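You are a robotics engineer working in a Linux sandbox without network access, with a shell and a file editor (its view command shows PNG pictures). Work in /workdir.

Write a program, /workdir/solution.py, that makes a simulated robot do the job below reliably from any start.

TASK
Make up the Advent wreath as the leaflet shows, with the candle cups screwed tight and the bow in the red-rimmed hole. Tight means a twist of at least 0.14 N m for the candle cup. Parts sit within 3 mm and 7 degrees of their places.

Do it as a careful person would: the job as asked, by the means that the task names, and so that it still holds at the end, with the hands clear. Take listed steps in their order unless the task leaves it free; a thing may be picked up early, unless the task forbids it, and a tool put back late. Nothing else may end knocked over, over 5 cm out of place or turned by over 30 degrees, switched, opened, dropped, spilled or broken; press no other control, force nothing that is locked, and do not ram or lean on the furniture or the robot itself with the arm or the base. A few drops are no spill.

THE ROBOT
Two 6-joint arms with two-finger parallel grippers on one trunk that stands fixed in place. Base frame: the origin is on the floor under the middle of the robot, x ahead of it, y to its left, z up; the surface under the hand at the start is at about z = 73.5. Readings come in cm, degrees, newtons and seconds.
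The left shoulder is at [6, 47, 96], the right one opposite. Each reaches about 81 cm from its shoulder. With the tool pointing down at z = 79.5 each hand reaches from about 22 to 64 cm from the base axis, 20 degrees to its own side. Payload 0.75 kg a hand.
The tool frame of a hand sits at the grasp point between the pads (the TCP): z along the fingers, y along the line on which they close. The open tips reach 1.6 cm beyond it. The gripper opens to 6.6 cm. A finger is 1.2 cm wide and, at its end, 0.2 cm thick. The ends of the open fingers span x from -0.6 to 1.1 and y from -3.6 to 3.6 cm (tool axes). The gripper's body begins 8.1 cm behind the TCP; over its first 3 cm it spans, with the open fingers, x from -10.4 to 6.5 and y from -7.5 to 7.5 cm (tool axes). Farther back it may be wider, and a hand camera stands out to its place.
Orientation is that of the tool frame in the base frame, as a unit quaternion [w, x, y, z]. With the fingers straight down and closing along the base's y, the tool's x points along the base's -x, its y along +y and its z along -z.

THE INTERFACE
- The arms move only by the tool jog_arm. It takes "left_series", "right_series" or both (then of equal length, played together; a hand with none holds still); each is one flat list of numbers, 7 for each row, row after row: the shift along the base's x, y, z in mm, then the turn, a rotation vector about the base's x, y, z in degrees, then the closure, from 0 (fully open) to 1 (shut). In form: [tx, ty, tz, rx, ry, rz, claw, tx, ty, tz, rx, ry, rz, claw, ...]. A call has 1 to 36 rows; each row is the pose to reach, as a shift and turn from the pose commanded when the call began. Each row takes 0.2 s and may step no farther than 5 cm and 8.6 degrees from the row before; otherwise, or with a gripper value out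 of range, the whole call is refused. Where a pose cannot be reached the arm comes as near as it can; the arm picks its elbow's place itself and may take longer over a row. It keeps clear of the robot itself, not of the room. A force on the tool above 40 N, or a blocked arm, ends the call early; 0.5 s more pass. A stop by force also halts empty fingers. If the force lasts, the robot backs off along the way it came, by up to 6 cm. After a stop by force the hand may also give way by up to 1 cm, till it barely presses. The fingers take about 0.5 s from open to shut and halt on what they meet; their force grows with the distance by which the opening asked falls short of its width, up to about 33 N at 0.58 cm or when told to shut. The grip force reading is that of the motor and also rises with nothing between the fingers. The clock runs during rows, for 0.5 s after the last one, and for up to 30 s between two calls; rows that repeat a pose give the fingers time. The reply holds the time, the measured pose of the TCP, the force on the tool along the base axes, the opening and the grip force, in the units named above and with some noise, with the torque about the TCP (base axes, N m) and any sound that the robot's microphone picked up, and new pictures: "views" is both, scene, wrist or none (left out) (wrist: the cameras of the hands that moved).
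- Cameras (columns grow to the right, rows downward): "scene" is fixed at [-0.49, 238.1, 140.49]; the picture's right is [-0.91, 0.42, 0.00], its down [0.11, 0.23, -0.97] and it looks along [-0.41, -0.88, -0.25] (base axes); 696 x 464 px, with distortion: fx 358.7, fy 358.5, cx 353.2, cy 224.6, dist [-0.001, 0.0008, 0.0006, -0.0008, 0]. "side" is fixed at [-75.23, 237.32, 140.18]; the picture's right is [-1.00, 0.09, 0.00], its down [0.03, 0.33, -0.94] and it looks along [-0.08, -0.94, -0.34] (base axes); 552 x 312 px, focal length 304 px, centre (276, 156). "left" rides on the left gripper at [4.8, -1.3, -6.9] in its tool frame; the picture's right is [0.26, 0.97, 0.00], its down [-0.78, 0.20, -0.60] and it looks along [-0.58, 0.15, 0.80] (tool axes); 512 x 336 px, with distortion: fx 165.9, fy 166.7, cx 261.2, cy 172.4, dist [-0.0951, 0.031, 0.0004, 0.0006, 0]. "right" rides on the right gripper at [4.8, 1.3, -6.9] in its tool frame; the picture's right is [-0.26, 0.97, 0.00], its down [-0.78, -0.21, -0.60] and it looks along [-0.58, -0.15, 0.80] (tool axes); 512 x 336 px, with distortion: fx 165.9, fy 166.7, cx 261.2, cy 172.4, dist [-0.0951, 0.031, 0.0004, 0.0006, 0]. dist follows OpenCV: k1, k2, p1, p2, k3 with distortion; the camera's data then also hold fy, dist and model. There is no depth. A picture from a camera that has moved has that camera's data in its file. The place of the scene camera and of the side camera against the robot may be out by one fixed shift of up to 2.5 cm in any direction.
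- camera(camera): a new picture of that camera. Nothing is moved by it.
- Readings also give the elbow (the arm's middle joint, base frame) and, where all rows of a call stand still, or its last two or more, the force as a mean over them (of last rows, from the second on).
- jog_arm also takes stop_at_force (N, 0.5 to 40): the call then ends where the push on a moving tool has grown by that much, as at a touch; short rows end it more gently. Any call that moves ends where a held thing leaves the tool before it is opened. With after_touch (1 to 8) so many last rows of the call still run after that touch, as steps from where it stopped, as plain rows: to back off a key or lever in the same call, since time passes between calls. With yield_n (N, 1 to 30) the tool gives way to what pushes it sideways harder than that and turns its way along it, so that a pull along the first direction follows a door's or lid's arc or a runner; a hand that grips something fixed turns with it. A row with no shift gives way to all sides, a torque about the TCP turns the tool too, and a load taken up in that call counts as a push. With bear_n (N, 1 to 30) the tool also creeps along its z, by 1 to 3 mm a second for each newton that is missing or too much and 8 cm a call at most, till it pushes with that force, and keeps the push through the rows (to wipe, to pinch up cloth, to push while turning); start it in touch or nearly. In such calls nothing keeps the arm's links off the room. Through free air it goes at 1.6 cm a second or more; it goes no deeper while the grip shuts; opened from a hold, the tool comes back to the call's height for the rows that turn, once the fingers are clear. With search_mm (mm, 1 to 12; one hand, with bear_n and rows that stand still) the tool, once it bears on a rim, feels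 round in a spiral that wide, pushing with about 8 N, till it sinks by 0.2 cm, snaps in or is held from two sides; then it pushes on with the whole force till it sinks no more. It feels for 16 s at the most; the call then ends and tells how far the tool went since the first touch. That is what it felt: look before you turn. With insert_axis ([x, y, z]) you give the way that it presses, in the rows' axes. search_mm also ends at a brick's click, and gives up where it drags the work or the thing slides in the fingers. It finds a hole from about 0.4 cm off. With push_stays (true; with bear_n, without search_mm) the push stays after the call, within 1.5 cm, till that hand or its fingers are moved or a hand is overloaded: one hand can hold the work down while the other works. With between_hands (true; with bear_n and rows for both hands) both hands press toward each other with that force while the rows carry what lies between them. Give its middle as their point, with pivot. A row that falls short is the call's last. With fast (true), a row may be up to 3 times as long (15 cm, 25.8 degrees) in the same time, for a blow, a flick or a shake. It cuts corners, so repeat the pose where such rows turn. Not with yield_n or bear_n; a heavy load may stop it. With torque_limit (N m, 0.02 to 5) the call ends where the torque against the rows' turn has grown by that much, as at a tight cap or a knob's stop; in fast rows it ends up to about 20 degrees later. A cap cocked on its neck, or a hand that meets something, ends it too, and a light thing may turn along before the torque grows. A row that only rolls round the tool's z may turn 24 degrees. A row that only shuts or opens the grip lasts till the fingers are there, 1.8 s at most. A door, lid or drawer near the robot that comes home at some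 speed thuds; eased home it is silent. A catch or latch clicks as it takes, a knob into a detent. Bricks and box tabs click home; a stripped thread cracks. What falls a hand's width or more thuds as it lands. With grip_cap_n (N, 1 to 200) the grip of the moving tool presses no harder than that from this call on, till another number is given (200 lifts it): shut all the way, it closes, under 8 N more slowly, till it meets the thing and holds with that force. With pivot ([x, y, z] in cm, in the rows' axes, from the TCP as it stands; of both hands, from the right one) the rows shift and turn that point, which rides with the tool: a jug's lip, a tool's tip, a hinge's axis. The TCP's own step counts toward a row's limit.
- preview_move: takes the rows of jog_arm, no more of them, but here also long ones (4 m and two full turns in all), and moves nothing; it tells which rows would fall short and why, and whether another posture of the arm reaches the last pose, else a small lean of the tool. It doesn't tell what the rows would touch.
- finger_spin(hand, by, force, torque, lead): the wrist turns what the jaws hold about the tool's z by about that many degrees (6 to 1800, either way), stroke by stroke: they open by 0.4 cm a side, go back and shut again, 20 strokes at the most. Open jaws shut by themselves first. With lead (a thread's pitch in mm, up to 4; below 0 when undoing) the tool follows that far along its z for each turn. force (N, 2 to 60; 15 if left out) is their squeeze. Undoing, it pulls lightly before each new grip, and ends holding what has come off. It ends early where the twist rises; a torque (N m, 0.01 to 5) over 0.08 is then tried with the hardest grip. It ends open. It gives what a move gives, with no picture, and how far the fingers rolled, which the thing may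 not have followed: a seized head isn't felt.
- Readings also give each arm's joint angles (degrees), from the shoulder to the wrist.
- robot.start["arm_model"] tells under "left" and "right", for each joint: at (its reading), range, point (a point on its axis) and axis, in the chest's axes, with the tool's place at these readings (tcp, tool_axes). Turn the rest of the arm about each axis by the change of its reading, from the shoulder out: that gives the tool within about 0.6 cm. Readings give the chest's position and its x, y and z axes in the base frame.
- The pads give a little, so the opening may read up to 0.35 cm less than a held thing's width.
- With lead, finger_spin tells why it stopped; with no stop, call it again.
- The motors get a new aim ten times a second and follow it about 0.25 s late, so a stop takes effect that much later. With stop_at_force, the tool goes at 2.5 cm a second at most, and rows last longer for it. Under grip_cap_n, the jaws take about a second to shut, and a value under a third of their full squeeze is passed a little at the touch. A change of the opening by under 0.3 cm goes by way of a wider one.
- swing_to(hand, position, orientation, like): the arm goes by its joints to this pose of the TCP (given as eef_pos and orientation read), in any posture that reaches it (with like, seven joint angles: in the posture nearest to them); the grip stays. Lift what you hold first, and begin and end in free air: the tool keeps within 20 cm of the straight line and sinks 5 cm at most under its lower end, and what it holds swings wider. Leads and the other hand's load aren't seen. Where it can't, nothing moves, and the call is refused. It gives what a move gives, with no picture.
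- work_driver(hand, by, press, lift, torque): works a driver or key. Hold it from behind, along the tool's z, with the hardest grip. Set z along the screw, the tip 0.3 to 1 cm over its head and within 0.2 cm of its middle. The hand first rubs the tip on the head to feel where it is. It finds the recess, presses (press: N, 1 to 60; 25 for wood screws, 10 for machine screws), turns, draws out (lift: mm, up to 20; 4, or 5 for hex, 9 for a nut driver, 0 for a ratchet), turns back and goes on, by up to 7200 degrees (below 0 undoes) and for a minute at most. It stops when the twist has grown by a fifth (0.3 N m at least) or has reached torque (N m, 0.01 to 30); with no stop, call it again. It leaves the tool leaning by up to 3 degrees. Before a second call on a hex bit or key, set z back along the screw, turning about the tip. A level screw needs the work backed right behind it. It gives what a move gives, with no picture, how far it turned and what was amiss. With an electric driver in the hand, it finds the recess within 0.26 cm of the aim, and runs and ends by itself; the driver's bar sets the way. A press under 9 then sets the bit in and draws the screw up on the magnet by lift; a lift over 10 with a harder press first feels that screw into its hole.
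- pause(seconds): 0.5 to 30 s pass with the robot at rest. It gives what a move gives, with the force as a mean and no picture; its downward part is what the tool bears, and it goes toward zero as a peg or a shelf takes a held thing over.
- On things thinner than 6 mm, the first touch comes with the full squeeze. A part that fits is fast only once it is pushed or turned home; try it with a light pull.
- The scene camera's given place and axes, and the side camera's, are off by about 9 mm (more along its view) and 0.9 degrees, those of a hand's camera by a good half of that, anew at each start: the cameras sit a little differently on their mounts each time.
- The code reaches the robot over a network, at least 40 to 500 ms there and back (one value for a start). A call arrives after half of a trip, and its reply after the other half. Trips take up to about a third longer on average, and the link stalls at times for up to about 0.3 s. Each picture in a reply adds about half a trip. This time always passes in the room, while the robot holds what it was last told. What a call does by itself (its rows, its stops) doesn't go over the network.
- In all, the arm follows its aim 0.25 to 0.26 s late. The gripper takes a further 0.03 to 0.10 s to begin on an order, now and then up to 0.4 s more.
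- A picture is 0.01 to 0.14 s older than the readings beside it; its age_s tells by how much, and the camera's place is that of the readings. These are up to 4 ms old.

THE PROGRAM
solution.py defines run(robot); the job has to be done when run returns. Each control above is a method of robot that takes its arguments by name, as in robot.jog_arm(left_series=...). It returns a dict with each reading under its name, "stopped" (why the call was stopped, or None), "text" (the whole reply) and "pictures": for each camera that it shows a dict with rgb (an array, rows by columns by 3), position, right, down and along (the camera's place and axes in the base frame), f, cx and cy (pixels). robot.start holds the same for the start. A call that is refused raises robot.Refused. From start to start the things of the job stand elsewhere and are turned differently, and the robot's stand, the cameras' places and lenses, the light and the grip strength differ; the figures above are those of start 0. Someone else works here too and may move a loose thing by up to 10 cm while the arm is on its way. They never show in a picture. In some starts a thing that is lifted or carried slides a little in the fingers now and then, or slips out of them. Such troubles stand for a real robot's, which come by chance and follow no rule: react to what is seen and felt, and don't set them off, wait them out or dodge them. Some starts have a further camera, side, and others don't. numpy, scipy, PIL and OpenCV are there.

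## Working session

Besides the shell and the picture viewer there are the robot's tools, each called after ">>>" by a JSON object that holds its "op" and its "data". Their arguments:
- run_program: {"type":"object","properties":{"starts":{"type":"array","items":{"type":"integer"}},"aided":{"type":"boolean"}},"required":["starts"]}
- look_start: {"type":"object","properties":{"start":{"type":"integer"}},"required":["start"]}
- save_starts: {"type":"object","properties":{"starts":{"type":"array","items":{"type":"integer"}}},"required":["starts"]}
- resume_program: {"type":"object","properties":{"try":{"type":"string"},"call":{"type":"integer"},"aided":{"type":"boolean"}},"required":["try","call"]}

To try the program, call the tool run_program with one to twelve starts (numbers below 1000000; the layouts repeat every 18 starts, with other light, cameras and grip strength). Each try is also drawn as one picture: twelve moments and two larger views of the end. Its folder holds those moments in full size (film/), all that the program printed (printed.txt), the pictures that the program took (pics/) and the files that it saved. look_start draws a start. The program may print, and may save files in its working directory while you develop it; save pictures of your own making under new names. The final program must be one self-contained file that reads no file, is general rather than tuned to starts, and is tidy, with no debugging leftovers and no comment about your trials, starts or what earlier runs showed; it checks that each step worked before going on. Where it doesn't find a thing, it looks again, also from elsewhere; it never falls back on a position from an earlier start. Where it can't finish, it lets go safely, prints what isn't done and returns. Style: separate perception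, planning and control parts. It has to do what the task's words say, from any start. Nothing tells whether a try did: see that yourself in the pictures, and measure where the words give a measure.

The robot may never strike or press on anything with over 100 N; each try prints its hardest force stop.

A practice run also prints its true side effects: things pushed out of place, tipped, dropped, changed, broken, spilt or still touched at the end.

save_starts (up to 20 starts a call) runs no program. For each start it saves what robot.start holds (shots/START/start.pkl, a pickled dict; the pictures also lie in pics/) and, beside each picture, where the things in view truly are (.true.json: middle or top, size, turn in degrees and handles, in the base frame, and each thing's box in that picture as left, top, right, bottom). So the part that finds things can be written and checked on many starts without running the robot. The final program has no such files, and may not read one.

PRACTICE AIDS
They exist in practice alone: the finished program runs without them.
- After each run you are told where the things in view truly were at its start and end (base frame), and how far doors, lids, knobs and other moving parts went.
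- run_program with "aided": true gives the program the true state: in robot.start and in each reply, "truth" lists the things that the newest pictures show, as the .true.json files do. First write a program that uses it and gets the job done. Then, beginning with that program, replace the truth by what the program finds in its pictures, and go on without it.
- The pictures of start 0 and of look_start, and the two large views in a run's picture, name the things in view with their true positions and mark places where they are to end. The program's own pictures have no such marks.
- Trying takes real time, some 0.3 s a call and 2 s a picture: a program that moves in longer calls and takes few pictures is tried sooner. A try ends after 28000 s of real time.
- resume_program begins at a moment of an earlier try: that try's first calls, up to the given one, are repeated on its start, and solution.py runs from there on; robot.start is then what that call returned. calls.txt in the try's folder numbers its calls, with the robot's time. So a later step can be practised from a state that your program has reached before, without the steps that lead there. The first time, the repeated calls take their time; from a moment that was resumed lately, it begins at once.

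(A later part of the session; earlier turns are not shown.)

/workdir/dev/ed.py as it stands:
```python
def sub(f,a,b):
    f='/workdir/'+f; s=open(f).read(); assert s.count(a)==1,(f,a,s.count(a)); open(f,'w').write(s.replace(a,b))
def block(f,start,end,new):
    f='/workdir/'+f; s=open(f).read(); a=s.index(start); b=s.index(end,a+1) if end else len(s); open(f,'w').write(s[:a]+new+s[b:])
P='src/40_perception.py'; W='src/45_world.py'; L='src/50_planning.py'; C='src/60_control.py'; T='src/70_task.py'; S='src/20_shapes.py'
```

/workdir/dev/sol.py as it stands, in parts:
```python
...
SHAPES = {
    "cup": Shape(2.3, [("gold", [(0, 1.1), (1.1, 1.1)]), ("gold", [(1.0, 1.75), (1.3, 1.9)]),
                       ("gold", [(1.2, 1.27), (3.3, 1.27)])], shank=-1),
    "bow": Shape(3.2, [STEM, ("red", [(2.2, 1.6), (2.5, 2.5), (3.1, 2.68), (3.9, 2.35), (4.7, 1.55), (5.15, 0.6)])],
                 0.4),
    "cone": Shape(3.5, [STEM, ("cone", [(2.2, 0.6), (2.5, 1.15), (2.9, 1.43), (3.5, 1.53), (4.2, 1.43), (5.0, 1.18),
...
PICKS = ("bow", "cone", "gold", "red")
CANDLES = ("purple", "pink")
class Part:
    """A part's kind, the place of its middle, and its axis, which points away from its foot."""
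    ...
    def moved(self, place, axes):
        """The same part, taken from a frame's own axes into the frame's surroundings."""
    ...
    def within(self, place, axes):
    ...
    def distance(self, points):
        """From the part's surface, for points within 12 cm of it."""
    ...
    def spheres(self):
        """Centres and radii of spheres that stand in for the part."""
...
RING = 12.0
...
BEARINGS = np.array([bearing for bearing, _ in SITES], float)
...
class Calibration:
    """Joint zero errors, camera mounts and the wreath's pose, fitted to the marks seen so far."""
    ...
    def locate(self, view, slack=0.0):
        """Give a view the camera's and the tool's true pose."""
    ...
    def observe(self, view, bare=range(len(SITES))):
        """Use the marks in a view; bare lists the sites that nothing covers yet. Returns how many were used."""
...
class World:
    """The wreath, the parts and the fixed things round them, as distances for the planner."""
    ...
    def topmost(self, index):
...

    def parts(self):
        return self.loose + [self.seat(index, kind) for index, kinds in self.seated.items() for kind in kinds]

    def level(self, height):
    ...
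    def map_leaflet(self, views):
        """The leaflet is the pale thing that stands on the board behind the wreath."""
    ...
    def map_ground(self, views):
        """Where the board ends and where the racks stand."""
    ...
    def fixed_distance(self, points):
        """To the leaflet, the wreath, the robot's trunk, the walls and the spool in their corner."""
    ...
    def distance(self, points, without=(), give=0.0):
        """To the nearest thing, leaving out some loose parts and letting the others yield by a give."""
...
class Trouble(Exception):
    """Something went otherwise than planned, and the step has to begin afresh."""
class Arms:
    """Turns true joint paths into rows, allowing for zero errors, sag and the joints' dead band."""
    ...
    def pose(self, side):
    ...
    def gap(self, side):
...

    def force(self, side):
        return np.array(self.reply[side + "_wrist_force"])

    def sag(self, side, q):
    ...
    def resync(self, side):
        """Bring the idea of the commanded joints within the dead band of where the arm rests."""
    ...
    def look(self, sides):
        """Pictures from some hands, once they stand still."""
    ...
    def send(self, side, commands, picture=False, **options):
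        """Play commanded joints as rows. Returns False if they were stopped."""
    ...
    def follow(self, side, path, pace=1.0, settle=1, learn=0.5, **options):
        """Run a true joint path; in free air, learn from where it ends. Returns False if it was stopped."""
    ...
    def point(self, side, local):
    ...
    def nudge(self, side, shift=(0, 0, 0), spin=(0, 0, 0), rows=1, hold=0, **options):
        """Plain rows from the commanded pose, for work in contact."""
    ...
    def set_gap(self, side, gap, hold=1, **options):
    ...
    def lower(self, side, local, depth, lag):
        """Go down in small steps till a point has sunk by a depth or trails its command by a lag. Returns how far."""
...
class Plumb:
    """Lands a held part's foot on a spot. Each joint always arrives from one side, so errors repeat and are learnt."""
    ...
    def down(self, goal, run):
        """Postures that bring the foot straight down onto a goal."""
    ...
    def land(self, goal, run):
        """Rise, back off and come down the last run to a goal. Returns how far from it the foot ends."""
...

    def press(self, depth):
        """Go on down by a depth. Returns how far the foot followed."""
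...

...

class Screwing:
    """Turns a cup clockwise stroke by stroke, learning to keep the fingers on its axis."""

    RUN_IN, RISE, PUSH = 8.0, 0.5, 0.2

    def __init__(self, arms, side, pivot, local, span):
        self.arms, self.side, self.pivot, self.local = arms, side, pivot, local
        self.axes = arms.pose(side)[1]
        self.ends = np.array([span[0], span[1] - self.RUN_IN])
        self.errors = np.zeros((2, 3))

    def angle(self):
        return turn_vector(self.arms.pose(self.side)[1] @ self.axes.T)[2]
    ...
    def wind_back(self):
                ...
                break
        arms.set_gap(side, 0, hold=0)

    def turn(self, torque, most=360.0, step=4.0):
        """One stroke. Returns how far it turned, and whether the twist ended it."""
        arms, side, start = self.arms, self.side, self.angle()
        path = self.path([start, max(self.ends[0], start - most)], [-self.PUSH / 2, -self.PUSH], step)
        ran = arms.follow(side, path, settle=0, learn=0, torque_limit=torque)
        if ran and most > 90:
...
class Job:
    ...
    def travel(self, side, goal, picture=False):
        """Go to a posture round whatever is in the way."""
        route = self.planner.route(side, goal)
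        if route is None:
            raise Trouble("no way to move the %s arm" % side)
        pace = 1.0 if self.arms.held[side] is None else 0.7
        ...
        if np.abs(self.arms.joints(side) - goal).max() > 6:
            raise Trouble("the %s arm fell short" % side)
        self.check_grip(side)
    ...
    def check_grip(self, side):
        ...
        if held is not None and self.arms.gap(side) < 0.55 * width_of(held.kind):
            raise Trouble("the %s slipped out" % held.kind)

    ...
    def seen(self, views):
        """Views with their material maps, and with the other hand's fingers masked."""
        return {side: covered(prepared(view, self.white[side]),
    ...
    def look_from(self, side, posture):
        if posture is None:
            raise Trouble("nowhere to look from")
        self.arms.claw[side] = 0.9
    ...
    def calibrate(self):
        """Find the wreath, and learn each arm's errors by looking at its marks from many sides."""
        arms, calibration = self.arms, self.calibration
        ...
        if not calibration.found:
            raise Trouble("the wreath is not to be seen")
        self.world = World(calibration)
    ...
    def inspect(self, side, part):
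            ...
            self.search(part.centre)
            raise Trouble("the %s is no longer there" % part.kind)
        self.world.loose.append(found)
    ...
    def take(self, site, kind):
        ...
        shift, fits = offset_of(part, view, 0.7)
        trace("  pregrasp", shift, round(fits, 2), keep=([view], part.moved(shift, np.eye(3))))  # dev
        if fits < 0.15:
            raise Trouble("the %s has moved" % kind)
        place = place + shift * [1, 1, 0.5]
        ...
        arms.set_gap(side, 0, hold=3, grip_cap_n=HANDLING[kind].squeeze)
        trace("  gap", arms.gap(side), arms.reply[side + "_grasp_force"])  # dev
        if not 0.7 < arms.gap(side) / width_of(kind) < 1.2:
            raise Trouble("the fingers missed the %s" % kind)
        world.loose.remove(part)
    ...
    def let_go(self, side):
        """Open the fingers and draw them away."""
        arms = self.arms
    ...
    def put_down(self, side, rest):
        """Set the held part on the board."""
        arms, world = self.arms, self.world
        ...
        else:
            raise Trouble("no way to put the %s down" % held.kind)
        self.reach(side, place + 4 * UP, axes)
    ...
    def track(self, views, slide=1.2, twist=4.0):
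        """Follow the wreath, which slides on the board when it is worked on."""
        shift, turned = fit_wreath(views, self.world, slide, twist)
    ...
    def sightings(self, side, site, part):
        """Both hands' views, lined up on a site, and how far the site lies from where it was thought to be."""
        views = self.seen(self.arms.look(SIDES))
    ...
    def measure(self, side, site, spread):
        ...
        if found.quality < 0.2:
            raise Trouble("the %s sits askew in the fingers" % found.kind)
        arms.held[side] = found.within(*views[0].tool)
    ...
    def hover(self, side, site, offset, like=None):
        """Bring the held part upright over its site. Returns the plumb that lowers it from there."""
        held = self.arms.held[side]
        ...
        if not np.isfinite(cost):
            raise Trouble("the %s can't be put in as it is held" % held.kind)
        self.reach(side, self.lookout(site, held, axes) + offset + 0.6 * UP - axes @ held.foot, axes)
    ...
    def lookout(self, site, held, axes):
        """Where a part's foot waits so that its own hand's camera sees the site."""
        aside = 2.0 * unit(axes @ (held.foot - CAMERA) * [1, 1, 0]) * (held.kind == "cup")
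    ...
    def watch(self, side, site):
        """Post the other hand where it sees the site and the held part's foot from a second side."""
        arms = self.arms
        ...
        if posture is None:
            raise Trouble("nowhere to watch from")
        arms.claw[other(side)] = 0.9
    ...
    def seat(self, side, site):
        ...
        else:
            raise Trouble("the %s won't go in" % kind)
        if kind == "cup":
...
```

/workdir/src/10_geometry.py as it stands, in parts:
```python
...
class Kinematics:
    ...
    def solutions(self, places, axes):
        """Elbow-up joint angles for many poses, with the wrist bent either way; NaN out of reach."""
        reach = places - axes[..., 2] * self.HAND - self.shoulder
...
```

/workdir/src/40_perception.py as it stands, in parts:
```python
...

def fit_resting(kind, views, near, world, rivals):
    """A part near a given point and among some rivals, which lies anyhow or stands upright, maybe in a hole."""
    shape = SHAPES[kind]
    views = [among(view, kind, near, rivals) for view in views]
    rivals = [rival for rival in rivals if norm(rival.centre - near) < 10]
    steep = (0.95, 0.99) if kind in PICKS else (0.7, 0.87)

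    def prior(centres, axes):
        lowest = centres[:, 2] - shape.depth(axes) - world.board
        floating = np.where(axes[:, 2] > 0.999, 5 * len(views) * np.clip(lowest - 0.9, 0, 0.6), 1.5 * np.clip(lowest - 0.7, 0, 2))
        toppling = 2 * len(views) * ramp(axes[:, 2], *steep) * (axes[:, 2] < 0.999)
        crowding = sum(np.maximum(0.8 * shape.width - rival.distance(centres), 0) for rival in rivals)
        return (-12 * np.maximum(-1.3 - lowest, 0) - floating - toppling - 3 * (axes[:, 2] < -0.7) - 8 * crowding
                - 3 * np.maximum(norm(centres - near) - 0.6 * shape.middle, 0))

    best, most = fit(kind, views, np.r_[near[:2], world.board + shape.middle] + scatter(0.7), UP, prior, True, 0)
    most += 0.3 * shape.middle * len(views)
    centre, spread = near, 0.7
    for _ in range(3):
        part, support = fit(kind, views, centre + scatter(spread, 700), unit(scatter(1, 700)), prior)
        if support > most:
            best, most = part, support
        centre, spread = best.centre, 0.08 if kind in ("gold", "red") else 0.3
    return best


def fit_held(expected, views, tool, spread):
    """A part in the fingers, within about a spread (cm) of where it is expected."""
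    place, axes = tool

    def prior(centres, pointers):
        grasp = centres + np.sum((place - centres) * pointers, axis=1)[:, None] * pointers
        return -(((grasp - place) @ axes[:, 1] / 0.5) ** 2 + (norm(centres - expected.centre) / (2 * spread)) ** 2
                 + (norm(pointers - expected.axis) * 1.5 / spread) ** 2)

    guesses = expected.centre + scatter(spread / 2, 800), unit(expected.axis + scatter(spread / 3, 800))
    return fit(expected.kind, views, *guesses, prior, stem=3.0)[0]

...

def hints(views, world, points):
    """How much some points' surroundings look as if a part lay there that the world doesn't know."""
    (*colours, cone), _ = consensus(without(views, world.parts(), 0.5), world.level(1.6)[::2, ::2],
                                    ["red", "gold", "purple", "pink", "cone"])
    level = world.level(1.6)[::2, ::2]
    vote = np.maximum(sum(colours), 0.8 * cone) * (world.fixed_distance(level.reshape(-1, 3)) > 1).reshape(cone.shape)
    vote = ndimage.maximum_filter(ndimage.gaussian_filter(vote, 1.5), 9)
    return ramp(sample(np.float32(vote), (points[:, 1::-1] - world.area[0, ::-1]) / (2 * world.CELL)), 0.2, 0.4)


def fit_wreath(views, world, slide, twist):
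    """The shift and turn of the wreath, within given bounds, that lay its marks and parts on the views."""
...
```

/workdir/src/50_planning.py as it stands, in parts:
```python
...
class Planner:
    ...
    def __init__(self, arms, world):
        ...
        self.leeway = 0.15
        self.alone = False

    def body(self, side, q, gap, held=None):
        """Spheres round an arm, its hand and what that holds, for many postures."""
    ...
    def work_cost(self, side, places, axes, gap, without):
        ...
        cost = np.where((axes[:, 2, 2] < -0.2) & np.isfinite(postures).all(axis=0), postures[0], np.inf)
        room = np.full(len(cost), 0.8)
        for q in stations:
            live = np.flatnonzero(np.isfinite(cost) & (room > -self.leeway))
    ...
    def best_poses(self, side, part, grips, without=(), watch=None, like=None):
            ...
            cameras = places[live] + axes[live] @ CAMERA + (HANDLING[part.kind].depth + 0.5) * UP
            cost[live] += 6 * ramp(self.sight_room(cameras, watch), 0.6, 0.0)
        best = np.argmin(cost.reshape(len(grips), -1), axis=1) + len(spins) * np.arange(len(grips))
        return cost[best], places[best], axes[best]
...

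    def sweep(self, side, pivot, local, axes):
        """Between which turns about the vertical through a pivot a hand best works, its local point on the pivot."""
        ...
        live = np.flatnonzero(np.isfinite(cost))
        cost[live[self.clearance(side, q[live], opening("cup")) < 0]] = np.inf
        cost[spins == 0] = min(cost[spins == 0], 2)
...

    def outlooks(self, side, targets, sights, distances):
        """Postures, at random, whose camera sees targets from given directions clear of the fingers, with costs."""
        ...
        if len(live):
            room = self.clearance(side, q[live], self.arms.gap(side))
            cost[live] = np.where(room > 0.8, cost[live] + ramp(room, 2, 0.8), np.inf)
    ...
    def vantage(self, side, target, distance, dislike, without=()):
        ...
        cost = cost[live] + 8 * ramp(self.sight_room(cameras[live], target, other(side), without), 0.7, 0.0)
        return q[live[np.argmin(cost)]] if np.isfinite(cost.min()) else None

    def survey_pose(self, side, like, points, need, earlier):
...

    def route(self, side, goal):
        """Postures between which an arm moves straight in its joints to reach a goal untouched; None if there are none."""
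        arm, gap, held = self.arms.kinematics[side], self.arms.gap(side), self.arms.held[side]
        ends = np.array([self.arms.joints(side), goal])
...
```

```bash
cd /workdir/runs; grep -E "PECK|  in |confirm|true|TROUBLE|!!" 023_start7/dev.log | cut -c1-200 | tail -18; grep -hE "PECK" 023_start*/dev.log | grep -v "c None" | sed 's/.*PECK//; s/aim.*] a /a /; s/Fz.*//' | awk '{print}' | cut -c1-110 | grep -v -E "purple|pink" | awk 'NR%3==0'
```

```text
[214]     true ([36.6, -11.1, 78.4], -68.0, 0) None 
[241] PECK bow 3 aim [0.67 0.74] a [0.35 0.02 0.92] b [ 2.59 -0.68  0.74] c None Fz [ 7.5 10.1  9.5] ([29.2, 0.0, 80.0], -51.0, 9) 
[248] PECK bow 0 aim [-1.47 -0.85] a [-1.05 -1.06  0.98] b [ 1.18 -2.18  0.71] c None Fz [8.8 9.5 9.4] ([29.4, 0.0, 80.0], -51.0, 12) 
[258] PECK bow 1 aim [0.42 0.91] a [1.2  0.28 0.15] b [ 0.    0.13 -6.7 ] c [  0.23  -0.17 -13.22] Fz [6.7 3.2 3.4] ([29.1, 0.1, 78.6], -51.0, 2) 
[268] PECK bow 2 aim [0.52 0.86] a [1.18 0.73 1.08] b [ 2.97 -1.59  1.12] c None Fz [7.2 8.  7.3] ([28.9, 0.5, 80.0], -52.0, 4) 
[274] PECK bow 3 aim [0. 0.] a [ 1.17 -0.56  1.1 ] b [ 3.25 -2.02  0.86] c None Fz [8.4 7.  7.4] ([28.9, 0.5, 80.0], -52.0, 4) 
[284] PECK bow 0 aim [ 1.38 -0.99] a [ 0.73  0.18 -1.87] b [ 3.08 -0.81 -2.37] c None Fz [8.3 6.6 6.7] ([29.1, 0.2, 79.8], -66.0, 5) 
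[294] PECK bow 1 aim [ 1.43 -0.92] a [ 2.61 -1.7   0.21] b [ 5.84 -3.32  0.29] c None Fz [8.  5.1 4.9] ([29.2, 0.7, 80.0], -67.0, 1) 
[301] PECK bow 2 aim [0.88 0.47] a [ 1.49  0.52 -0.88] b [ 3.11 -1.13 -1.03] c None Fz [6.7 8.  7.3] ([29.1, 0.3, 79.9], -67.0, 5) 
[311] PECK bow 3 aim [0. 0.] a [ 0.16 -0.5  -1.6 ] b [ 3.24 -0.4  -1.95] c None Fz [6.5 4.4 3.7] ([29.2, 0.2, 79.8], -97.0, 4) 
[318] PECK bow 0 aim [0. 0.] a [ 0.79 -0.43 -1.72] b [ 2.84 -0.51 -1.42] c None Fz [6.  6.5 6.4] ([29.3, 0.4, 79.9], -97.0, 8) 
[325] PECK bow 1 aim [0. 0.] a [ 0.03 -1.12 -0.75] b [ 2.37  0.02 -1.58] c None Fz [6.7 6.2 6.4] ([29.3, 0.6, 79.9], -97.0, 12) 
[332] PECK bow 2 aim [0. 0.] a [-0.51 -0.27 -2.06] b [ 0.91  0.19 -3.95] c [ 3.38 -0.16 -6.94] Fz [5.8 4.6 9.3] ([29.4, 0.8, 79.3], -96.0, 23) 
[333]     in [ 6.26  0.29 -8.78] [-3.8 -7.9 11.8] 
[334]     in [ 10.22   0.15 -11.35] [-1.3 -3.3 10.5] 
[335]     in [ 11.5   -0.13 -11.7 ] [ -4.5 -10.2  19.2] 
[338]   confirm [0.34 1.37 1.38] 33.30 0.55 #91
[338]     true ([29.5, 1.5, 79.1], -93.0, 43) ([41.1, 0.0, 76.3], -90.0, 0) 
 bow 1 a [ 1.06  0.07 -0.76] b [-0.59  0.72 -8.13] c [ -0.38   0.78 -15.11] 
 bow 1 a [-0.08  1.4  -1.32] b [-0.43  1.63 -6.55] c [ -0.87   1.85 -14.59] 
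 cone 0 a [ 0.15 -0.04 -2.95] b [-0.04  0.06 -5.69] c [  0.28   0.25 -12.68] 
 cone 1 a [ 0.6  -0.21 -2.63] b [ 1.29  1.3  -5.14] c [  1.21   0.6  -12.36] 
 red 1 a [-0.61 -1.67 -2.62] b [-0.56  0.29 -4.01] c [ -0.53   0.6  -12.34] 
 red 1 a [-0.42  0.02 -2.56] b [-0.06  1.03 -4.51] c [  0.13   0.53 -12.41] 
 bow 3 a [ 2.04 -1.24 -3.39] b [ 3.22 -1.4  -5.64] c [  3.29  -0.91 -11.39] 
 bow 2 a [ 0.95 -0.46 -0.91] b [ 1.6  -0.11 -4.97] c [  1.51  -0.31 -10.32] 
 cone 2 a [-0.08  0.27 -2.81] b [ 0.66  0.08 -5.8 ] c [  1.34  -0.42 -11.24] 
 cone 1 a [ 0.81 -0.73 -2.17] b [ 0.84  0.49 -5.48] c [  1.58   0.82 -10.09] 
 red 3 a [-1.32 -0.73 -2.14] b [-0.26 -0.21 -4.51] c [ -0.04  -0.58 -10.57] 
 cone 3 a [ 0.6  -0.08 -1.84] b [ 0.09 -0.9  -4.79] c [ 0.15 -0.88 -9.37] 
 cone 3 a [ 0.43  0.26 -2.07] b [-0.47 -0.65 -4.6 ] c [ -0.12  -0.53 -12.5 ] 
 bow 3 a [ 0.35  0.68 -2.5 ] b [-0.    0.79 -7.26] c [ -0.1    0.62 -13.28] 
 bow 2 a [-1.31 -0.8   0.51] b [-2.41  0.55 -6.74] c [ -2.24   0.65 -12.25] 
 bow 1 a [-0.28 -0.67 -0.34] b [-0.94  1.13 -7.9 ] c [ -0.97   0.78 -15.01] 
 gold 1 a [ 0.84 -0.75 -2.72] b [ 0.9  -0.03 -6.08] c [ 2.59  0.57 -9.84] 
 cone 0 a [ 0.29 -1.14 -2.08] b [ 0.11 -0.17 -5.58] c [ -0.25   0.11 -11.63] 
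 cone 0 a [-0.39  1.   -1.71] b [ 0.44  0.83 -5.31] c [  0.26   0.74 -12.47] 
 bow 1 a [1.2  0.28 0.15] b [ 0.    0.13 -6.7 ] c [  0.23  -0.17 -13.22] 
 red 1 a [ 1.3  -0.77 -2.26] b [-1.78 -1.21 -5.88] c [ -1.35  -1.07 -12.52] 
 red 0 a [ 0.03  1.56 -2.67] b [-0.39  0.9  -6.6 ] c [  0.27   0.99 -14.85] 
 red 3 a [ 0.86 -0.28 -1.98] b [ 0.01  0.21 -6.41] c [  0.01   0.1  -12.72] 
 cone 0 a [ 0.1   0.62 -2.67] b [ 0.43 -0.14 -5.18] c [  0.67  -0.36 -11.86] 
 cone 1 a [ 0.11  0.24 -2.81] b [ 1.56 -0.85 -3.67] c [  2.04  -0.63 -10.53] 
 cone 0 a [ 0.41  0.47 -2.84] b [ 1.1  -0.33 -4.81] c [  0.66  -0.23 -12.94] 
 gold 2 a [ 0.27  0.57 -2.31] b [ 1.29 -0.43 -3.74] c [  1.17  -0.68 -11.57] 
 gold 2 a [-0.84 -0.87 -2.15] b [ 1.27  0.06 -3.86] c [  1.4    0.6  -11.05] 
 gold 2 a [ 0.68 -1.1  -2.59] b [ 2.47 -0.21 -4.66] c [ 3.4   0.   -9.77] 
 cone 2 a [-0.14  0.17 -1.65] b [ 0.2   0.66 -5.06] c [  0.25   0.55 -14.1 ] 
 red 0 a [ 0.29  0.   -2.16] b [ 0.96 -0.96 -4.79] c [  0.75  -0.75 -11.73] 
 red 3 a [-0.37 -0.1  -3.3 ] b [ 0.41 -0.5  -5.37] c [  0.49  -0.77 -12.57] 
 red 1 a [-1.16  0.79 -1.56] b [-2.93 -0.16 -9.03] c [ -2.26  -0.71 -13.29] 
 bow 1 a [-0.37  0.14 -2.62] b [-0.98  0.13 -6.76] c [ -0.53   0.37 -13.42] 
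 bow 1 a [-0.16 -0.54 -2.86] b [-0.48 -0.39 -8.16] c [ -0.33  -0.78 -12.61] 
 bow 0 a [ 0.08  0.38 -1.81] b [-0.14  0.74 -5.25] c [ -0.22   0.53 -12.55] 
```

```bash
cd /workdir/dev; python3 - <<'EOF'
from ed import *
# ---------------- perception
block(P,"def fit_resting","def fit_held",'''def fit_resting(kind, views, near, world, rivals):
    """A part near a given point and among some rivals, which lies anyhow or stands upright, maybe in a hole."""
    shape = SHAPES[kind]
    views = [among(view, kind, near, rivals) for view in views]
    rivals = [rival for rival in rivals if norm(rival.centre - near) < 10]
    steep = (0.95, 0.99) if kind in PICKS else (0.7, 0.87)
    highest = world.RIM + 1.2 if world.on_wreath(near) else 0

    def prior(centres, axes):
        lowest, upright = centres[:, 2] - shape.depth(axes) - world.board, axes[:, 2] > 0.999
        floating = np.where(upright, 5 * len(views) * np.clip(lowest - highest - 0.6, 0, 0.8),
                            1.5 * np.clip(lowest - highest - 0.7, 0, 2))
        toppling = 2 * len(views) * ramp(axes[:, 2], *steep) * ~upright
        crowding = sum(np.maximum(0.8 * shape.width - rival.distance(centres), 0) for rival in rivals)
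        return (-12 * np.maximum(-1.3 - lowest, 0) - floating - toppling - 3 * (axes[:, 2] < -0.7) - 8 * crowding
                - 3 * np.maximum(norm(centres - near) - 0.6 * shape.middle, 0))

    starts = np.repeat([near, np.r_[near[:2], world.board + shape.middle]], 250, axis=0)
    best, most = fit(kind, views, starts + scatter(0.7), UP, prior, upright=True, stem=0)
    most += 0.3 * shape.middle * len(views)
    centre, spread = near, 0.7
    for _ in range(3):
        part, support = fit(kind, views, centre + scatter(spread, 700), unit(scatter(1, 700)), prior)
        if support > most:
            best, most = part, support
        centre, spread = best.centre, 0.08 if kind in ("gold", "red") else 0.3
    return best


def fit_seated(seat, views, rivals):
    """An upright part at about its seat."""
    views = [among(view, seat.kind, seat.centre, rivals) for view in views]
    return fit(seat.kind, views, seat.centre + scatter(0.4), UP,
               lambda centres, axes: -2 * norm(centres - seat.centre) ** 2, upright=True, stem=0)[0]


''')
block(P,"def hints","def fit_wreath",'''def hints(views, world, points):
    """How much some points' surroundings look as if a part lay there that the world doesn't know."""
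    level = world.level(1.6)[::2, ::2]
    (*colours, cone), _ = consensus(without(views, world.parts(), 0.5), level, ["red", "gold", "purple", "pink", "cone"])
    vote = np.maximum(sum(colours), 0.8 * cone) * (world.fixed_distance(level.reshape(-1, 3)) > -3).reshape(cone.shape)
    vote = ndimage.maximum_filter(ndimage.gaussian_filter(np.float32(vote), 1.5), 9)
    return ramp(sample(vote, (points[:, 1::-1] - world.area[0, ::-1]) / (2 * world.CELL)), 0.2, 0.4)


''')
sub(W,"    def parts(self):\n        return self.loose + [self.seat(index, kind) for index, kinds in self.seated.items() for kind in kinds]\n",
'''    def parts(self, but=None):
        seated = [self.seat(index, kind) for index, kinds in self.seated.items() for kind in kinds]
        return [part for part in self.loose if part is not but] + seated

    def on_wreath(self, point):
        return abs(norm((point - self.centre)[:2]) - RING) < 3.5

    def sits(self, part, index):
        """Whether a part is in its place; a cup may have yet to be screwed down."""
        offset = part.centre - self.seat(index, part.kind).centre
        return norm(offset[:2]) < 0.5 and offset[2] < (1.2 if part.kind == "cup" else 0.4) and part.tilt < 10
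''')
# ---------------- planning
sub(L,"        self.alone = False\n","        self.alone = False\n        self.shunned = []\n")
sub(L,"        room = np.full(len(cost), 0.8)\n",'''        for place, turned in self.shunned:
            cost += 3 * ramp(norm(places - place), 7, 4) * ramp(np.sum(axes * turned, axis=(1, 2)), 2.3, 2.9)
        room = np.full(len(cost), 0.8)
''')
sub(L,"            cost[live] += 6 * ramp(self.sight_room(cameras, watch), 0.6, 0.0)\n",'''            elbows = self.joints(side, places[live], axes[live])[:, 2]
            cost[live] += 6 * ramp(self.sight_room(cameras, watch), 0.6, 0.0) + 6 * ramp(elbows, 44, 30)
''')
sub(L,"    def sweep(self, side, pivot, local, axes):","    def sweep(self, side, cup, pivot, local, axes):")
sub(L,'''self.clearance(side, q[live], opening("cup")) < 0]]''','''self.clearance(side, q[live], opening("cup"), None, (cup,)) < 0]]''')
sub(L,"room = self.clearance(side, q[live], self.arms.gap(side))","room = self.clearance(side, q[live], self.arms.coming_gap(side))")
sub(L,"arm, gap, held = self.arms.kinematics[side], self.arms.gap(side), self.arms.held[side]","arm, gap, held = self.arms.kinematics[side], self.arms.coming_gap(side), self.arms.held[side]")
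sub(L,"        return q[live[np.argmin(cost)]] if np.isfinite(cost.min()) else None\n",'''        for _ in range(4):
            best = q[live[np.argmin(cost)]]
            if np.isfinite(cost.min()) and self.route(side, best) is not None:
                return best
            cost[norm(q[live] - best) < 40] = np.inf
        return None
''')
sub(L,"    def route(self, side, goal):",'''    def escape(self, side):
        """A short shift that takes a hand away from whatever it is near; what it holds goes straight up."""
        (place, axes), held = self.arms.pose(side), self.arms.held[side]
        ways = [way_out(axes), UP, -axes[:, 2], unit(self.arms.kinematics[side].shoulder - place + 30 * UP)]

        def room(way):
            q = self.joints(side, place + np.outer([1.5, 3, STAND_OFF], way), axes)
            return -np.inf if np.isnan(q).any() else np.minimum(self.clearance(side, q, self.arms.gap(side), held), 0.5).sum()

        return STAND_OFF * (UP if held is not None and np.isfinite(room(UP)) else max(ways, key=room))

    def route(self, side, goal):''')
sub(L,"    def outlooks(self",'''    def regrip(self, cup):
        """The best move that grips a cup where it stands on its stud."""
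        grips, costs = grips_for("cup", True)
        moves = []
        for side in SIDES:
            cost, places, axes = self.best_poses(side, cup, grips, (cup,), cup.centre + 3 * UP)
            best = np.argmin(cost + costs)
            moves.append(Move((cost + costs)[best], side, cup, grips[best], (places[best], axes[best]), None))
        best = min(moves, key=lambda move: move.cost)
        return best if np.isfinite(best.cost) else None

    def somewhere(self, side):
        """The handiest rest for what a hand holds, even one in which it won't stay."""
        held = self.arms.held[side].moved(*self.arms.pose(side))
        rests = list(self.rests(held))
        rests += [Part(held.kind, np.r_[rest.centre[:2], self.world.board + held.shape.depth(held.axis)], held.axis)
                  for rest in rests[::8]]
        costs = [self.best_poses(side, rest.moved(0.8 * UP, np.eye(3)), [self.arms.held[side]])[0][0]
                 + norm(rest.centre - self.world.centre) / 15 + abs(rest.tilt - HANDLING[held.kind].rest) / 10
                 for rest in rests]
        return rests[np.argmin(costs)] if rests else None

    def outlooks(self''')
# ---------------- control
sub(C,"    def force(self, side):\n        return np.array(self.reply[side + \"_wrist_force\"])\n",'''    def coming_gap(self, side):
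        return self.gap(side) if self.claw[side] == 1 else OPEN * (1 - self.claw[side])

    def slipped(self, side):
        return self.held[side] is not None and self.gap(side) < 0.55 * width_of(self.held[side].kind)

    def force(self, side):  # dev
        return np.array(self.reply[side + "_wrist_force"])  # dev
''')
block(C,"    def press(self, depth):","class Screwing",'''    def sway(self, depth, width):
        """Go on down by a depth while the last joint, which has least play, swings the foot to and fro."""
        arms, side = self.arms, self.side
        place, axes = arms.kinematics[side].forward(arms.aim[side])
        low = arms.kinematics[side].inverse(place - depth * UP, axes, arms.aim[side])
        if low is None:
            raise Trouble("out of reach")
        rows = np.arange(1, 19)
        commands = np.linspace(arms.aim[side], low, len(rows) + 1)[1:]
        swing = min(width / max(abs(arms.held[side].foot[0]), 0.3) / RAD, 8.5)
        commands[:, 5] += swing * np.minimum(1, np.minimum(rows / 3, (19 - rows) / 6)) * np.sin(rows * np.pi / 3)
        if not arms.send(side, [*commands, low]):
            raise Trouble(arms.reply["stopped"])

    def feel(self):
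        """Bear down lightly and feel round for the way in."""
        self.arms.nudge(self.side, rows=2, bear_n=4, search_mm=4, insert_axis=[0, 0, -1])

    def enter(self, mouth):
        """Lower the foot into a mouth, and on till it is home. Returns False if it stands on the rim instead."""
        kind = self.arms.held[self.side].kind
        for _ in range(3):
            miss = self.rehearse(mouth + 0.25 * UP, 1.5)
            trace("    dry", 10 * miss)  # dev
            if norm(miss) < 0.1:
                break
        self.land(mouth - 0.3 * UP, 2.05)
        trace("    landed", 10 * (self.foot() - mouth) @ frame(UP, self.axes[:, 1]), self.arms.force(self.side))  # dev
        if kind == "cup":
            self.feel()
            trace("    felt", 10 * (self.foot() - mouth), said(self.arms.reply))  # dev
            return self.foot()[2] < mouth[2] - 0.33
        for depth, width, least in ((0.25, 0.45, 0.35), (0.8, 0.2, 0.85)):
            self.sway(depth, width)
            trace("    swayed", 10 * (self.foot() - mouth) @ frame(UP, self.axes[:, 1]), self.arms.force(self.side))  # dev
            if self.foot()[2] > mouth[2] - least:
                return False
        home = mouth[2] - HANDLING[kind].depth + (0.3 if kind in PICKS else -0.1)
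        for _ in range(3):
            if self.foot()[2] > home + 0.15:
                self.sway(min(self.foot()[2] - home, 0.6), 0.1)
                trace("    in", 10 * (self.foot() - mouth) @ frame(UP, self.axes[:, 1]), self.arms.force(self.side))  # dev
        return True


''')
sub(C,"    RUN_IN, RISE, PUSH = 8.0, 0.5, 0.2\n","    RUN_IN, RISE, PUSH = 8.0, 0.5, 0.2\n    # Twists (N m) over that of turning freely: still loose, suspect, tight enough with a margin, and tight for certain.\n    LOOSE, SUSPECT, TIGHT, FIRM = 0.08, 0.1, 0.2, 0.26\n")
sub(C,"        self.errors = np.zeros((2, 3))\n","        self.errors = np.zeros((2, 3))\n        self.free, self.turned = [], 0.0\n")
sub(C,'''        arms.set_gap(side, 0, hold=0)

''','''        self.free = self.free or [self.twist()]
        arms.set_gap(side, 0, hold=0, grip_cap_n=40)
        if not 0.8 < arms.gap(side) / width_of("cup") < 1.2:
            raise Trouble("the fingers missed the cup")

''')
block(C,"    def turn(self, torque",None,'''    def excess(self):
        return self.twist() - np.median(self.free)

    def turn(self, most, step=4.0, **options):
        """Turn on by an angle, or to the end of the stroke. Returns False if that was stopped."""
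        arms, side, start = self.arms, self.side, self.angle()
        path = self.path([start, max(self.ends[0], start - most)], [-self.PUSH / 2, -self.PUSH], step)
        ran = arms.follow(side, path, settle=0, learn=0, **options)
        if ran and most > 90:
            self.errors[0, :2] += 0.6 * self.miss()[:2]
        self.turned += start - self.angle()
        trace("    turned %d %d" % (start - self.angle(), self.turned), ran, "twist %.2f excess %.2f" % (self.twist(), self.excess()), self.miss(), arms.gap(side))  # dev
        return ran

    def stroke(self):
        """One stroke, begun gently. Returns whether the cup turned freely all the way."""
        self.wind_back()
        for most, torque in ((12, 0.3), (360, 0.12)):
            if not self.turn(most, torque_limit=torque) or self.excess() > self.SUSPECT + 0.1 * (len(self.free) < 3):
                return False
            self.free.append(self.twist())
        return True

    def creep(self):
        """Turn in small steps. Returns the twist that the cup bore at the end."""
        twists = []
        while len(twists) < 10:
            if self.angle() < self.ends[0] + 4:
                self.wind_back()
            self.turn(4, 2)
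            twists.append(self.excess())
            if len(twists) >= 2 and min(twists[-2:]) > self.FIRM:
                return min(twists[-2:])
            if len(twists) >= 3 and np.mean(twists[-3:]) > self.TIGHT or len(twists) >= 4 and np.mean(twists[-4:]) < self.LOOSE:
                break
        return np.mean(twists[-3:])

    def tighten(self):
        """Screw the cup down. Returns whether it got tight."""
        slips = []
        while self.turned < 1700:
            if self.stroke():
                continue
            twist = self.creep()
            trace("    crept", twist, len(self.free), np.median(self.free))  # dev
            slips += [twist] * bool(twist > self.LOOSE + 0.04)
            if twist > self.TIGHT or len(slips) >= 3 and np.mean(slips[-3:]) > 0.15:
                return True
        return False
''')
sub(C,'''        path = self.path([start, max(self.ends[0], start - most)], [-self.PUSH / 2, -self.PUSH], step)
''','''        path = self.path([start, max(self.ends[0], start - most)], [-self.PUSH / 2, -self.PUSH / (1 + (most < 20))], step)
''')
EOF
cat > /workdir/src/70_task.py <<'EOF'


# ======================================================================
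# The job
# ======================================================================

TABLE = 73.5
# The leaflet's steps in their order, as sites and the parts that go there; far sites come before near ones.
STEPS = [(8, "cup"), (5, "cup"), (12, "cup"), (1, "cup"), (0, "bow"),
         (9, "cone"), (11, "cone"), (4, "cone"), (2, "cone"), (7, "gold"), (6, "gold"), (10, "red"), (3, "red"),
         (8, "purple"), (5, "purple"), (12, "pink"), (1, "purple")]
KIT = collections.Counter(kind for _, kind in STEPS)
OUTWARD = {"left": 1, "right": -1}


class Job:
    def __init__(self, robot):
        self.kinematics = {side: Kinematics(robot.start, side) for side in SIDES}
        self.calibration = Calibration(self.kinematics, TABLE)
        self.arms = Arms(robot, self.kinematics, self.calibration)
        self.troubles = Trouble, robot.Refused
        self.homes = {side: self.kinematics[side].inverse([28, 36 * OUTWARD[side], TABLE + 29], tool_axes(0))
                      for side in SIDES}
        self.world = self.planner = None
        self.white, self.open_views = {}, {}
        self.attempted = self.lost = None
        self.troubled = self.spinning = False

    # ---- Getting about

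    def travel(self, side, goal, picture=False):
        """Go to a posture round whatever is in the way."""
        route = self.planner.route(side, goal)
        if route is None:
            raise Trouble("no way to move the %s arm" % side)
        pace = 1.0 if self.arms.held[side] is None else 0.7
        for leg, posture in enumerate(route, 1):
            last = leg == len(route)
            if not self.arms.follow(side, [posture], pace, settle=2 * last, picture=picture and last):
                raise Trouble(self.arms.reply["stopped"])
        trace("    travel", side, len(route), goal.round(), (self.arms.joints(side) - goal).round(1))  # dev
        (place, axes), (wanted, wanted_axes) = self.arms.pose(side), self.kinematics[side].forward(goal)
        if norm(place - wanted) > 2.5 or norm(turn_vector(axes @ wanted_axes.T)) > 8:
            raise Trouble("the %s arm fell short" % side)
        self.check_grip(side)

    def reach(self, side, place, axes, picture=False):
        goal = self.planner.joints(side, place, axes)
        if np.isnan(goal).any():
            raise Trouble("out of reach")
        self.travel(side, goal, picture)

    def slide(self, side, shift, pace=0.4, **options):
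        if not self.arms.slide(side, shift, pace, **options):
            raise Trouble(self.arms.reply["stopped"] or "out of reach")
        self.check_grip(side)

    def park(self, side):
        if np.abs(self.arms.joints(side) - self.homes[side]).max() > 5:
            self.travel(side, self.homes[side])

    def check_grip(self, side):
        if self.arms.slipped(side):
            raise Trouble("the %s slipped out" % self.arms.held[side].kind)

    # ---- Looking

    def seen(self, views):
        """Views with their material maps, and with the other hand's fingers masked."""
        return {side: covered(prepared(view, self.white[side]),
                              finger_hulls(*self.arms.pose(other(side)), self.arms.gap(other(side))))
                for side, view in views.items()}

    def look_from(self, side, posture):
        if posture is None:
            raise Trouble("nowhere to look from")
        self.travel(side, posture, picture=True)
        return self.seen(self.arms.views())[side]

    def calibrate(self):
        """Find the wreath, and learn each arm's errors by looking at its marks from many sides."""
        arms, calibration = self.arms, self.calibration
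        views = list(arms.views().values())
        for view in views:
            calibration.observe(view)

        def glance(side, place, axes):
            posture = self.kinematics[side].inverse(place, axes)
            if posture is not None and arms.follow(side, [posture], settle=2, picture=True):
                views.append(arms.views()[side])
                calibration.observe(views[-1])

        for side, out in OUTWARD.items():
            arms.follow(other(side), [self.homes[other(side)]])
            arms.claw[side] = 0.6
            for x, y, azimuth in itertools.product((34, 40), (5, -8, 18), (0, -50)):
                if not calibration.found:
                    glance(side, [x, out * y, TABLE + 30], tool_axes(out * azimuth))
            for x, y, z, azimuth, lean, roll in (
                    (-5, 8, 20.5, 0, 0, 0), (-5, 8, 18.5, -110, 0, 0), (-7, 3, 15.5, 45, 0, 0), (-10, 4, 12.5, -30, 20, 0),
                    (-2, -1, 14.5, -50, 28, 0), (-6, 14, 16.5, 0, 0, -25), (-12, 14, 17.5, 0, 0, 18)):
                if calibration.found:
                    glance(side, calibration.values[:3] + [x, out * y, z],
                           about_z(out * azimuth) @ about(0, out * roll) @ tool_axes(0, lean))
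        arms.follow("right", [self.homes["right"]])
        if not calibration.found:
            raise Trouble("the wreath is not to be seen")
        self.world = World(calibration)
        self.planner = Planner(arms, self.world)
        middle = self.world.centre - World.RIM * UP
        self.white = {side: board_chroma([view for view in views if view.side == side], middle) for side in SIDES}
        views = [prepared(calibration.locate(view), self.white[view.side]) for view in views]
        self.open_views = {view.side: view for view in views[:2]}
        return views

    def scan(self, views, centre=None, radius=0.0):
        """Add to some views till they show the table, or what lies round a centre, and all that looks like an unknown
        part from several sides."""
        world, views = self.world, list(views)
        sides = [side for side in SIDES if self.arms.held[side] is None]
        points = world.level(1.5)[::12, ::12].reshape(-1, 3)
        reaches = np.array([norm((points - self.kinematics[side].shoulder)[:, :2]) for side in sides])
        wanted = (reaches.min(axis=0) < 74) & (world.fixed_distance(points + 4 * UP) > -2.5)
        if centre is not None:
            wanted &= norm((points - centre)[:, :2]) < radius
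        for index, side in enumerate(sides):
            mine = points[wanted & (reaches.argmin(axis=0) == index)]
            for _ in range(20 * (len(mine) > 3)):
                earlier, need = [], 1.3 + (2.7 * hints(views, world, mine) if views else np.zeros(len(mine)))
                for view in views:
                    shown, sights = showing(view, mine)
                    need = np.maximum(need - (shown * novelty(sights, earlier))[0], 0)
                    earlier += [(shown, sights)] * bool(shown.any())
                if need.sum() < 4:
                    break
                self.park(other(side))
                self.arms.claw[side] = 0.0
                posture, gain = self.planner.survey_pose(side, self.open_views[side], mine, need, earlier)
                trace("    scan", side, round(need.sum()), round(gain), len(mine))  # dev
                if gain < 3 + 0.012 * len(mine):
                    break
                try:
                    views.append(self.look_from(side, posture))
                except self.troubles as trouble:
                    trace("  SCAN TROUBLE", trouble)  # dev
                    self.back_away(side)
        return views

    def missing(self):
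        known = self.world.parts() + [held for held in self.arms.held.values() if held is not None]
        return KIT - collections.Counter(part.kind for part in known)

    def survey(self, views):
        """Map the table and find all the parts."""
        world = self.world
        views = self.scan(views)
        world.map_leaflet(views)
        world.loose = detect(views, world, KIT, world.area)
        trace("survey0", len(views), self.missing(), keep=(views, copy.deepcopy(world)))  # dev
        if self.missing():
            views += self.search()
        world.map_ground(views)
        trace("survey", len(views), self.missing(), keep=(views, copy.deepcopy(world)))  # dev

    def search(self, centre=None, radius=14.0):
        """Look afresh for the parts that aren't accounted for, round a centre or everywhere. Returns the views."""
        views = self.scan([], centre, radius)
        if views:
            self.world.loose += detect(views, self.world, self.missing(), self.world.area)
        trace("search", centre, len(views), self.missing(), keep=(views, copy.deepcopy(self.world)))  # dev
        return views

    def inspect(self, side, part):
        """A loose part as two close views show it."""
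        world, views = self.world, []
        rivals = [rival for rival in world.parts(part) if norm(rival.centre - part.centre) < 12]

        def dislike(sights):
            cost = ((angle_between(sights, UP) - (55 if part.kind in CANDLES else 38)) / 18) ** 2
            for view in views:
                cost += 4 * ramp(angle_between(sights, view.place - part.centre), 60, 15)
            for rival in rivals:
                centres, radii = rival.spheres()
                gaps = norm(np.cross(sights[:, None], centres - part.centre)) - radii - part.shape.width
                cost += 1.5 * ramp(gaps.min(axis=1), 0.7, -1)
            return cost

        self.park(other(side))
        self.arms.claw[side] = 0.4
        for _ in range(2):
            views.append(self.look_from(side, self.planner.vantage(side, part.centre, 13 + part.shape.middle, dislike, (part,))))
        if world.on_wreath(part.centre):
            self.track(without(views, [part]))
        found = fit_resting(part.kind, views, part.centre, world, rivals)
        trace("  inspect", part.kind, found.centre, found.centre - part.centre, round(found.tilt), round(found.quality, 2), keep=(views, found, part, rivals))  # dev
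        world.loose.remove(part)
        if found.quality < 0.3 or any(rival.distance(found.centre) < 0 for rival in rivals):
            self.lost = part.centre
            raise Trouble("the %s is no longer there" % part.kind)
        world.loose.append(found)
        for rival in rivals:
            if rival in world.loose and norm(rival.centre - found.centre) < 8:
                better = fit_resting(rival.kind, views, rival.centre, world, world.parts(rival))
                trace("    rival", rival.kind, better.centre - rival.centre, round(rival.tilt), round(better.tilt), round(rival.quality, 2), round(better.quality, 2))  # dev
                if better.quality > max(0.5, 0.8 * rival.quality) and norm(better.centre - rival.centre) < 1.5:
                    world.loose[world.loose.index(rival)] = better
        return found

    def track(self, views, slide=1.2, twist=4.0):
        """Follow the wreath, which slides on the board when it is worked on."""
        shift, turned = fit_wreath(views, self.world, slide, twist)
        self.world.centre, self.world.yaw = self.world.centre + shift, self.world.yaw + turned

    def find_wreath(self):
        """Measure anew where the wreath lies, however far it went."""
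        views = self.scan([], self.world.centre, 24)
        if views:
            self.world.centre = ring_centre(views, self.world)
            self.track(views, 1.0, 30)
            self.track(views, 0.6, 4)
        trace("  wreath", self.world.centre, self.world.yaw, keep=(views, copy.deepcopy(self.world)))  # dev

    # ---- Taking and leaving parts

    def plan(self, planning, *arguments):
        """The best move by a way of planning, as if the idle arm were parked; with less room if there is no other."""
        self.planner.alone = True
        for self.planner.leeway in (0.15, 0.5, 1.0):
            move = planning(*arguments)
            if move is not None:
                break
        self.planner.alone = False
        return move

    def choose(self, site, kind):
        """The part to go on with, freshly measured: one that is on the wreath already, else the handiest."""
        world = self.world
        if not any(part.kind == kind for part in world.loose):
            self.search()
        parts = [part for part in world.loose if part.kind == kind]
        if not parts:
            raise Trouble("no %s to be found" % kind)
        first = [part for part in parts if world.on_wreath(part.centre)]
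        move = None if first else self.plan(self.planner.next_move, site, parts)
        if move is not None:
            return self.inspect(move.side, move.part)
        part = (first or parts)[0]
        return self.inspect(min(SIDES, key=lambda side: norm(self.kinematics[side].shoulder - part.centre)), part)

    def grasp(self, move):
        """Close the fingers on a part, as planned."""
        if move is None:
            raise Trouble("the part is out of reach")
        arms, world = self.arms, self.world
        side, part, (place, axes) = move.side, move.part, move.pose
        trace("  move", side, round(move.cost, 1), self.planner.leeway, move.grip.centre, move.grip.axis, move.goal and move.goal.centre)  # dev
        self.park(other(side))
        self.attempted = move.pose
        arms.claw[side] = 1 - opening(part.kind) / OPEN
        self.reach(side, place + STAND_OFF * way_out(axes), axes, picture=True)
        view = among(self.seen(arms.views())[side], part.kind, part.centre, world.parts(part))
        shift, fits = offset_of(part, view, 0.7)
        trace("  pregrasp", shift, round(fits, 2), keep=([view], part.moved(shift, np.eye(3))))  # dev
        if fits < 0.15:
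            raise Trouble("the %s has moved" % part.kind)
        place = place + shift * [1, 1, 0.5]
        for back in (1.8, 0.0):
            self.slide(side, place + back * way_out(axes) - arms.pose(side)[0], 0.3, learn=0.8 * (back > 0))
        trace("  at", arms.pose(side)[0] - place, arms.force(side))  # dev
        arms.set_gap(side, 0, hold=3, grip_cap_n=HANDLING[part.kind].squeeze)
        trace("  gap", arms.gap(side), arms.reply[side + "_grasp_force"])  # dev
        if not 0.7 < arms.gap(side) / width_of(part.kind) < 1.2:
            raise Trouble("the fingers missed the %s" % part.kind)
        world.loose.remove(part)
        arms.held[side] = move.grip

    def let_go(self, side):
        """Open the fingers and draw them away."""
        arms = self.arms
        arms.set_gap(side, min(arms.gap(side) + 1.2, OPEN), hold=2)
        arms.resync(side)
        self.slide(side, STAND_OFF * way_out(arms.pose(side)[1]), 0.3)

    def hand_over(self, side, part):
        """Count what a hand holds as loose again, in a given pose."""
        self.arms.held[side] = None
        self.world.loose.append(part)
        return part

    def put_down(self, side, rest):
        """Set the held part on the board."""
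        arms = self.arms
        tool = arms.pose(side)
        views = list(self.seen(arms.look([side])).values())
        found = fit_held(arms.held[side].moved(*tool), views, tool, 0.6)
        trace("  in hand", found.within(*tool).centre - arms.held[side].centre, angle_between(found.within(*tool).axis, arms.held[side].axis), round(found.quality, 2), keep=(views, found))  # dev
        if found.quality > 0.3 and found.kind in PICKS:
            arms.held[side] = found.within(*tool)
        held = arms.held[side]
        for lift in (0.0, 0.4, 0.8, 1.5):
            (cost,), (place,), (axes,) = self.planner.best_poses(side, rest.moved(lift * UP, np.eye(3)), [held])
            if np.isfinite(cost):
                break
        else:
            raise Trouble("no way to put the %s down" % held.kind)
        self.attempted = place, axes
        self.reach(side, place + 4 * UP, axes)
        self.slide(side, place + 0.9 * UP - arms.pose(side)[0], 0.3, learn=0)
        arms.lower(side, np.zeros(3), 2.2 + lift, 0.3)
        self.hand_over(side, Part(held.kind, np.r_[held.moved(*arms.pose(side)).centre[:2], rest.centre[2]], rest.axis))
        self.let_go(side)

    # ---- Fitting parts to the wreath

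    def sightings(self, side, site, part):
        """Both hands' views, lined up on a site, and how far the site lies from where it was thought to be."""
        views = self.seen(self.arms.look(SIDES))
        own, far = views[side], views[other(side)]
        masked = without((own, far), [part], 0.12)
        self.track(masked)
        target = self.world.topmost(site)
        shifts, fits = zip(*(offset_of(target, view, 0.5) for view in masked))
        trace("    site", shifts[0], shifts[1], np.round(fits, 2), self.world.centre, self.world.yaw, keep=([own, far], target, part, shifts, self.arms.pose(side)))  # dev
        if min(fits) < 0.2:
            return None, None
        sight, far_sight = (unit(target.centre - view.place) for view in (own, far))
        across = np.vstack([basis(far_sight), UP])
        offset = shifts[0] + sight * np.linalg.lstsq(
            across @ sight[:, None], across @ (shifts[1] - shifts[0]) - [0, 0, shifts[1][2]], rcond=None)[0]
        far.place = far.place + basis(far_sight).T @ basis(far_sight) @ (offset - shifts[1])
        return [own, far], offset

    def measure(self, side, site, spread):
        """Measure the held part against its site. Returns the site's offset, as this hand's readings have it, or None
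        if the site isn't seen."""
        arms = self.arms
        expected = arms.held[side].moved(*arms.pose(side))
        views, offset = self.sightings(side, site, expected)
        if views is None:
            return None
        rivals = self.world.parts()
        views = [among(view, expected.kind, expected.centre, rivals) for view in views]
        found = fit_held(expected, views, views[0].tool, spread)
        if found.quality < 0.4:
            found = max(found, fit_held(expected, views, views[0].tool, 1.5), key=lambda part: part.quality)
        trace("    held", "foot", found.foot - expected.foot, "tilt", round(found.tilt, 1), "q", round(found.quality, 2), "offset", offset, keep=(views, found))  # dev
        if found.quality < 0.2:
            raise Trouble("the %s sits askew in the fingers" % found.kind)
        arms.held[side] = found.within(*views[0].tool)
        return offset

    def mouth(self, site, kind):
        return self.world.seat(site, kind).foot + HANDLING[kind].depth * UP

    def lookout(self, site, held, axes):
        """Where a part's foot waits so that its own hand's camera sees the site."""
        aside = 2.0 * unit(axes @ (held.foot - CAMERA) * [1, 1, 0]) * (held.kind == "cup")
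        return self.mouth(site, held.kind) + 1.4 * UP + aside

    def hover(self, side, site, offset, like=None):
        """Bring the held part upright over its site. Returns the plumb that lowers it from there."""
        held = self.arms.held[side]
        for self.planner.leeway in (0.15, 0.5):
            self.planner.alone = like is None
            (cost,), (place,), (axes,) = self.planner.seating(side, site, [held], like)
            self.planner.alone = False
            if np.isfinite(cost):
                self.attempted = place, axes
                self.reach(side, self.lookout(site, held, axes) + offset + 0.6 * UP - axes @ held.foot, axes)
                return Plumb(self.arms, side, axes)
        raise Trouble("the %s can't be put in as it is held" % held.kind)

    def watch(self, side, site):
        """Post the other hand where it sees the site and the held part's foot from a second side."""
        arms = self.arms
        target = self.mouth(site, arms.held[side].kind) + 0.5 * UP
        place, axes = arms.pose(side)
        own = azimuth_of(place + axes @ CAMERA - target)

        def dislike(sights):
            return ((angle_between(sights, UP) - 58) / 11) ** 2 + 4 * np.cos((azimuth_of(sights) - own) * RAD) ** 2

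        arms.claw[other(side)] = 0.9
        posture = self.planner.vantage(other(side), target, 14, dislike)
        if posture is None:
            raise Trouble("nowhere to watch from")
        self.travel(other(side), posture)

    def insert(self, side, site):
        """Put the held part into its site. Returns the mouth that it went into."""
        arms, kind = self.arms, self.arms.held[side].kind
        plumb, offset = self.hover(side, site, 0), 0
        self.watch(side, site)
        asides = itertools.cycle((0, 0, 0.09, -0.09, 0, 0.17, -0.17))
        spread, tolerance, unseen = 0.8, 3.0, 0
        for _ in range(16):
            plumb.rehearse(self.lookout(site, arms.held[side], plumb.axes) + offset, 0.6)
            measured = self.measure(side, site, spread)
            if measured is None:
                unseen += 1
                if unseen > 2:
                    raise Trouble("the site is not to be seen")
                if unseen == 2:
                    self.slide(side, STAND_OFF * UP)
                    self.park(other(side))
                    self.find_wreath()
                    self.park(other(side))
                    plumb, offset = self.hover(side, site, 0), 0
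                self.watch(side, site)
                continue
            offset, spread = measured, 0.4
            if angle_between(plumb.axes @ arms.held[side].axis, UP) > tolerance:
                plumb, tolerance = self.hover(side, site, offset, plumb.axes), tolerance + 0.7
                continue
            mouth, tolerance = self.mouth(site, kind) + offset, 3.5
            if plumb.enter(mouth + next(asides) * frame(UP, plumb.axes[:, 1])[:, 0]):
                return mouth
        raise Trouble("the %s won't go in" % kind)

    def screw(self, side, cup, foot):
        """Screw the gripped cup tight; its foot is where this hand's readings have it."""
        axes, local = self.arms.pose(side)[1], np.array([0, 0, 1.0])
        pivot = foot + HANDLING["cup"].heights[0] * UP
        pivot[2] = max(pivot[2], self.arms.point(side, local)[2] - 0.1)
        self.park(other(side))
        screwing = Screwing(self.arms, side, pivot, local, self.planner.sweep(side, cup, pivot, local, axes))
        trace("    span", screwing.ends, "lean", angle_between(axes[:, 2], -UP), screwing.miss(), self.arms.joints(side))  # dev
        self.spinning = not screwing.tighten()
        if self.spinning:
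            raise Trouble("the cup won't get tight")

    def confirm(self, site, part):
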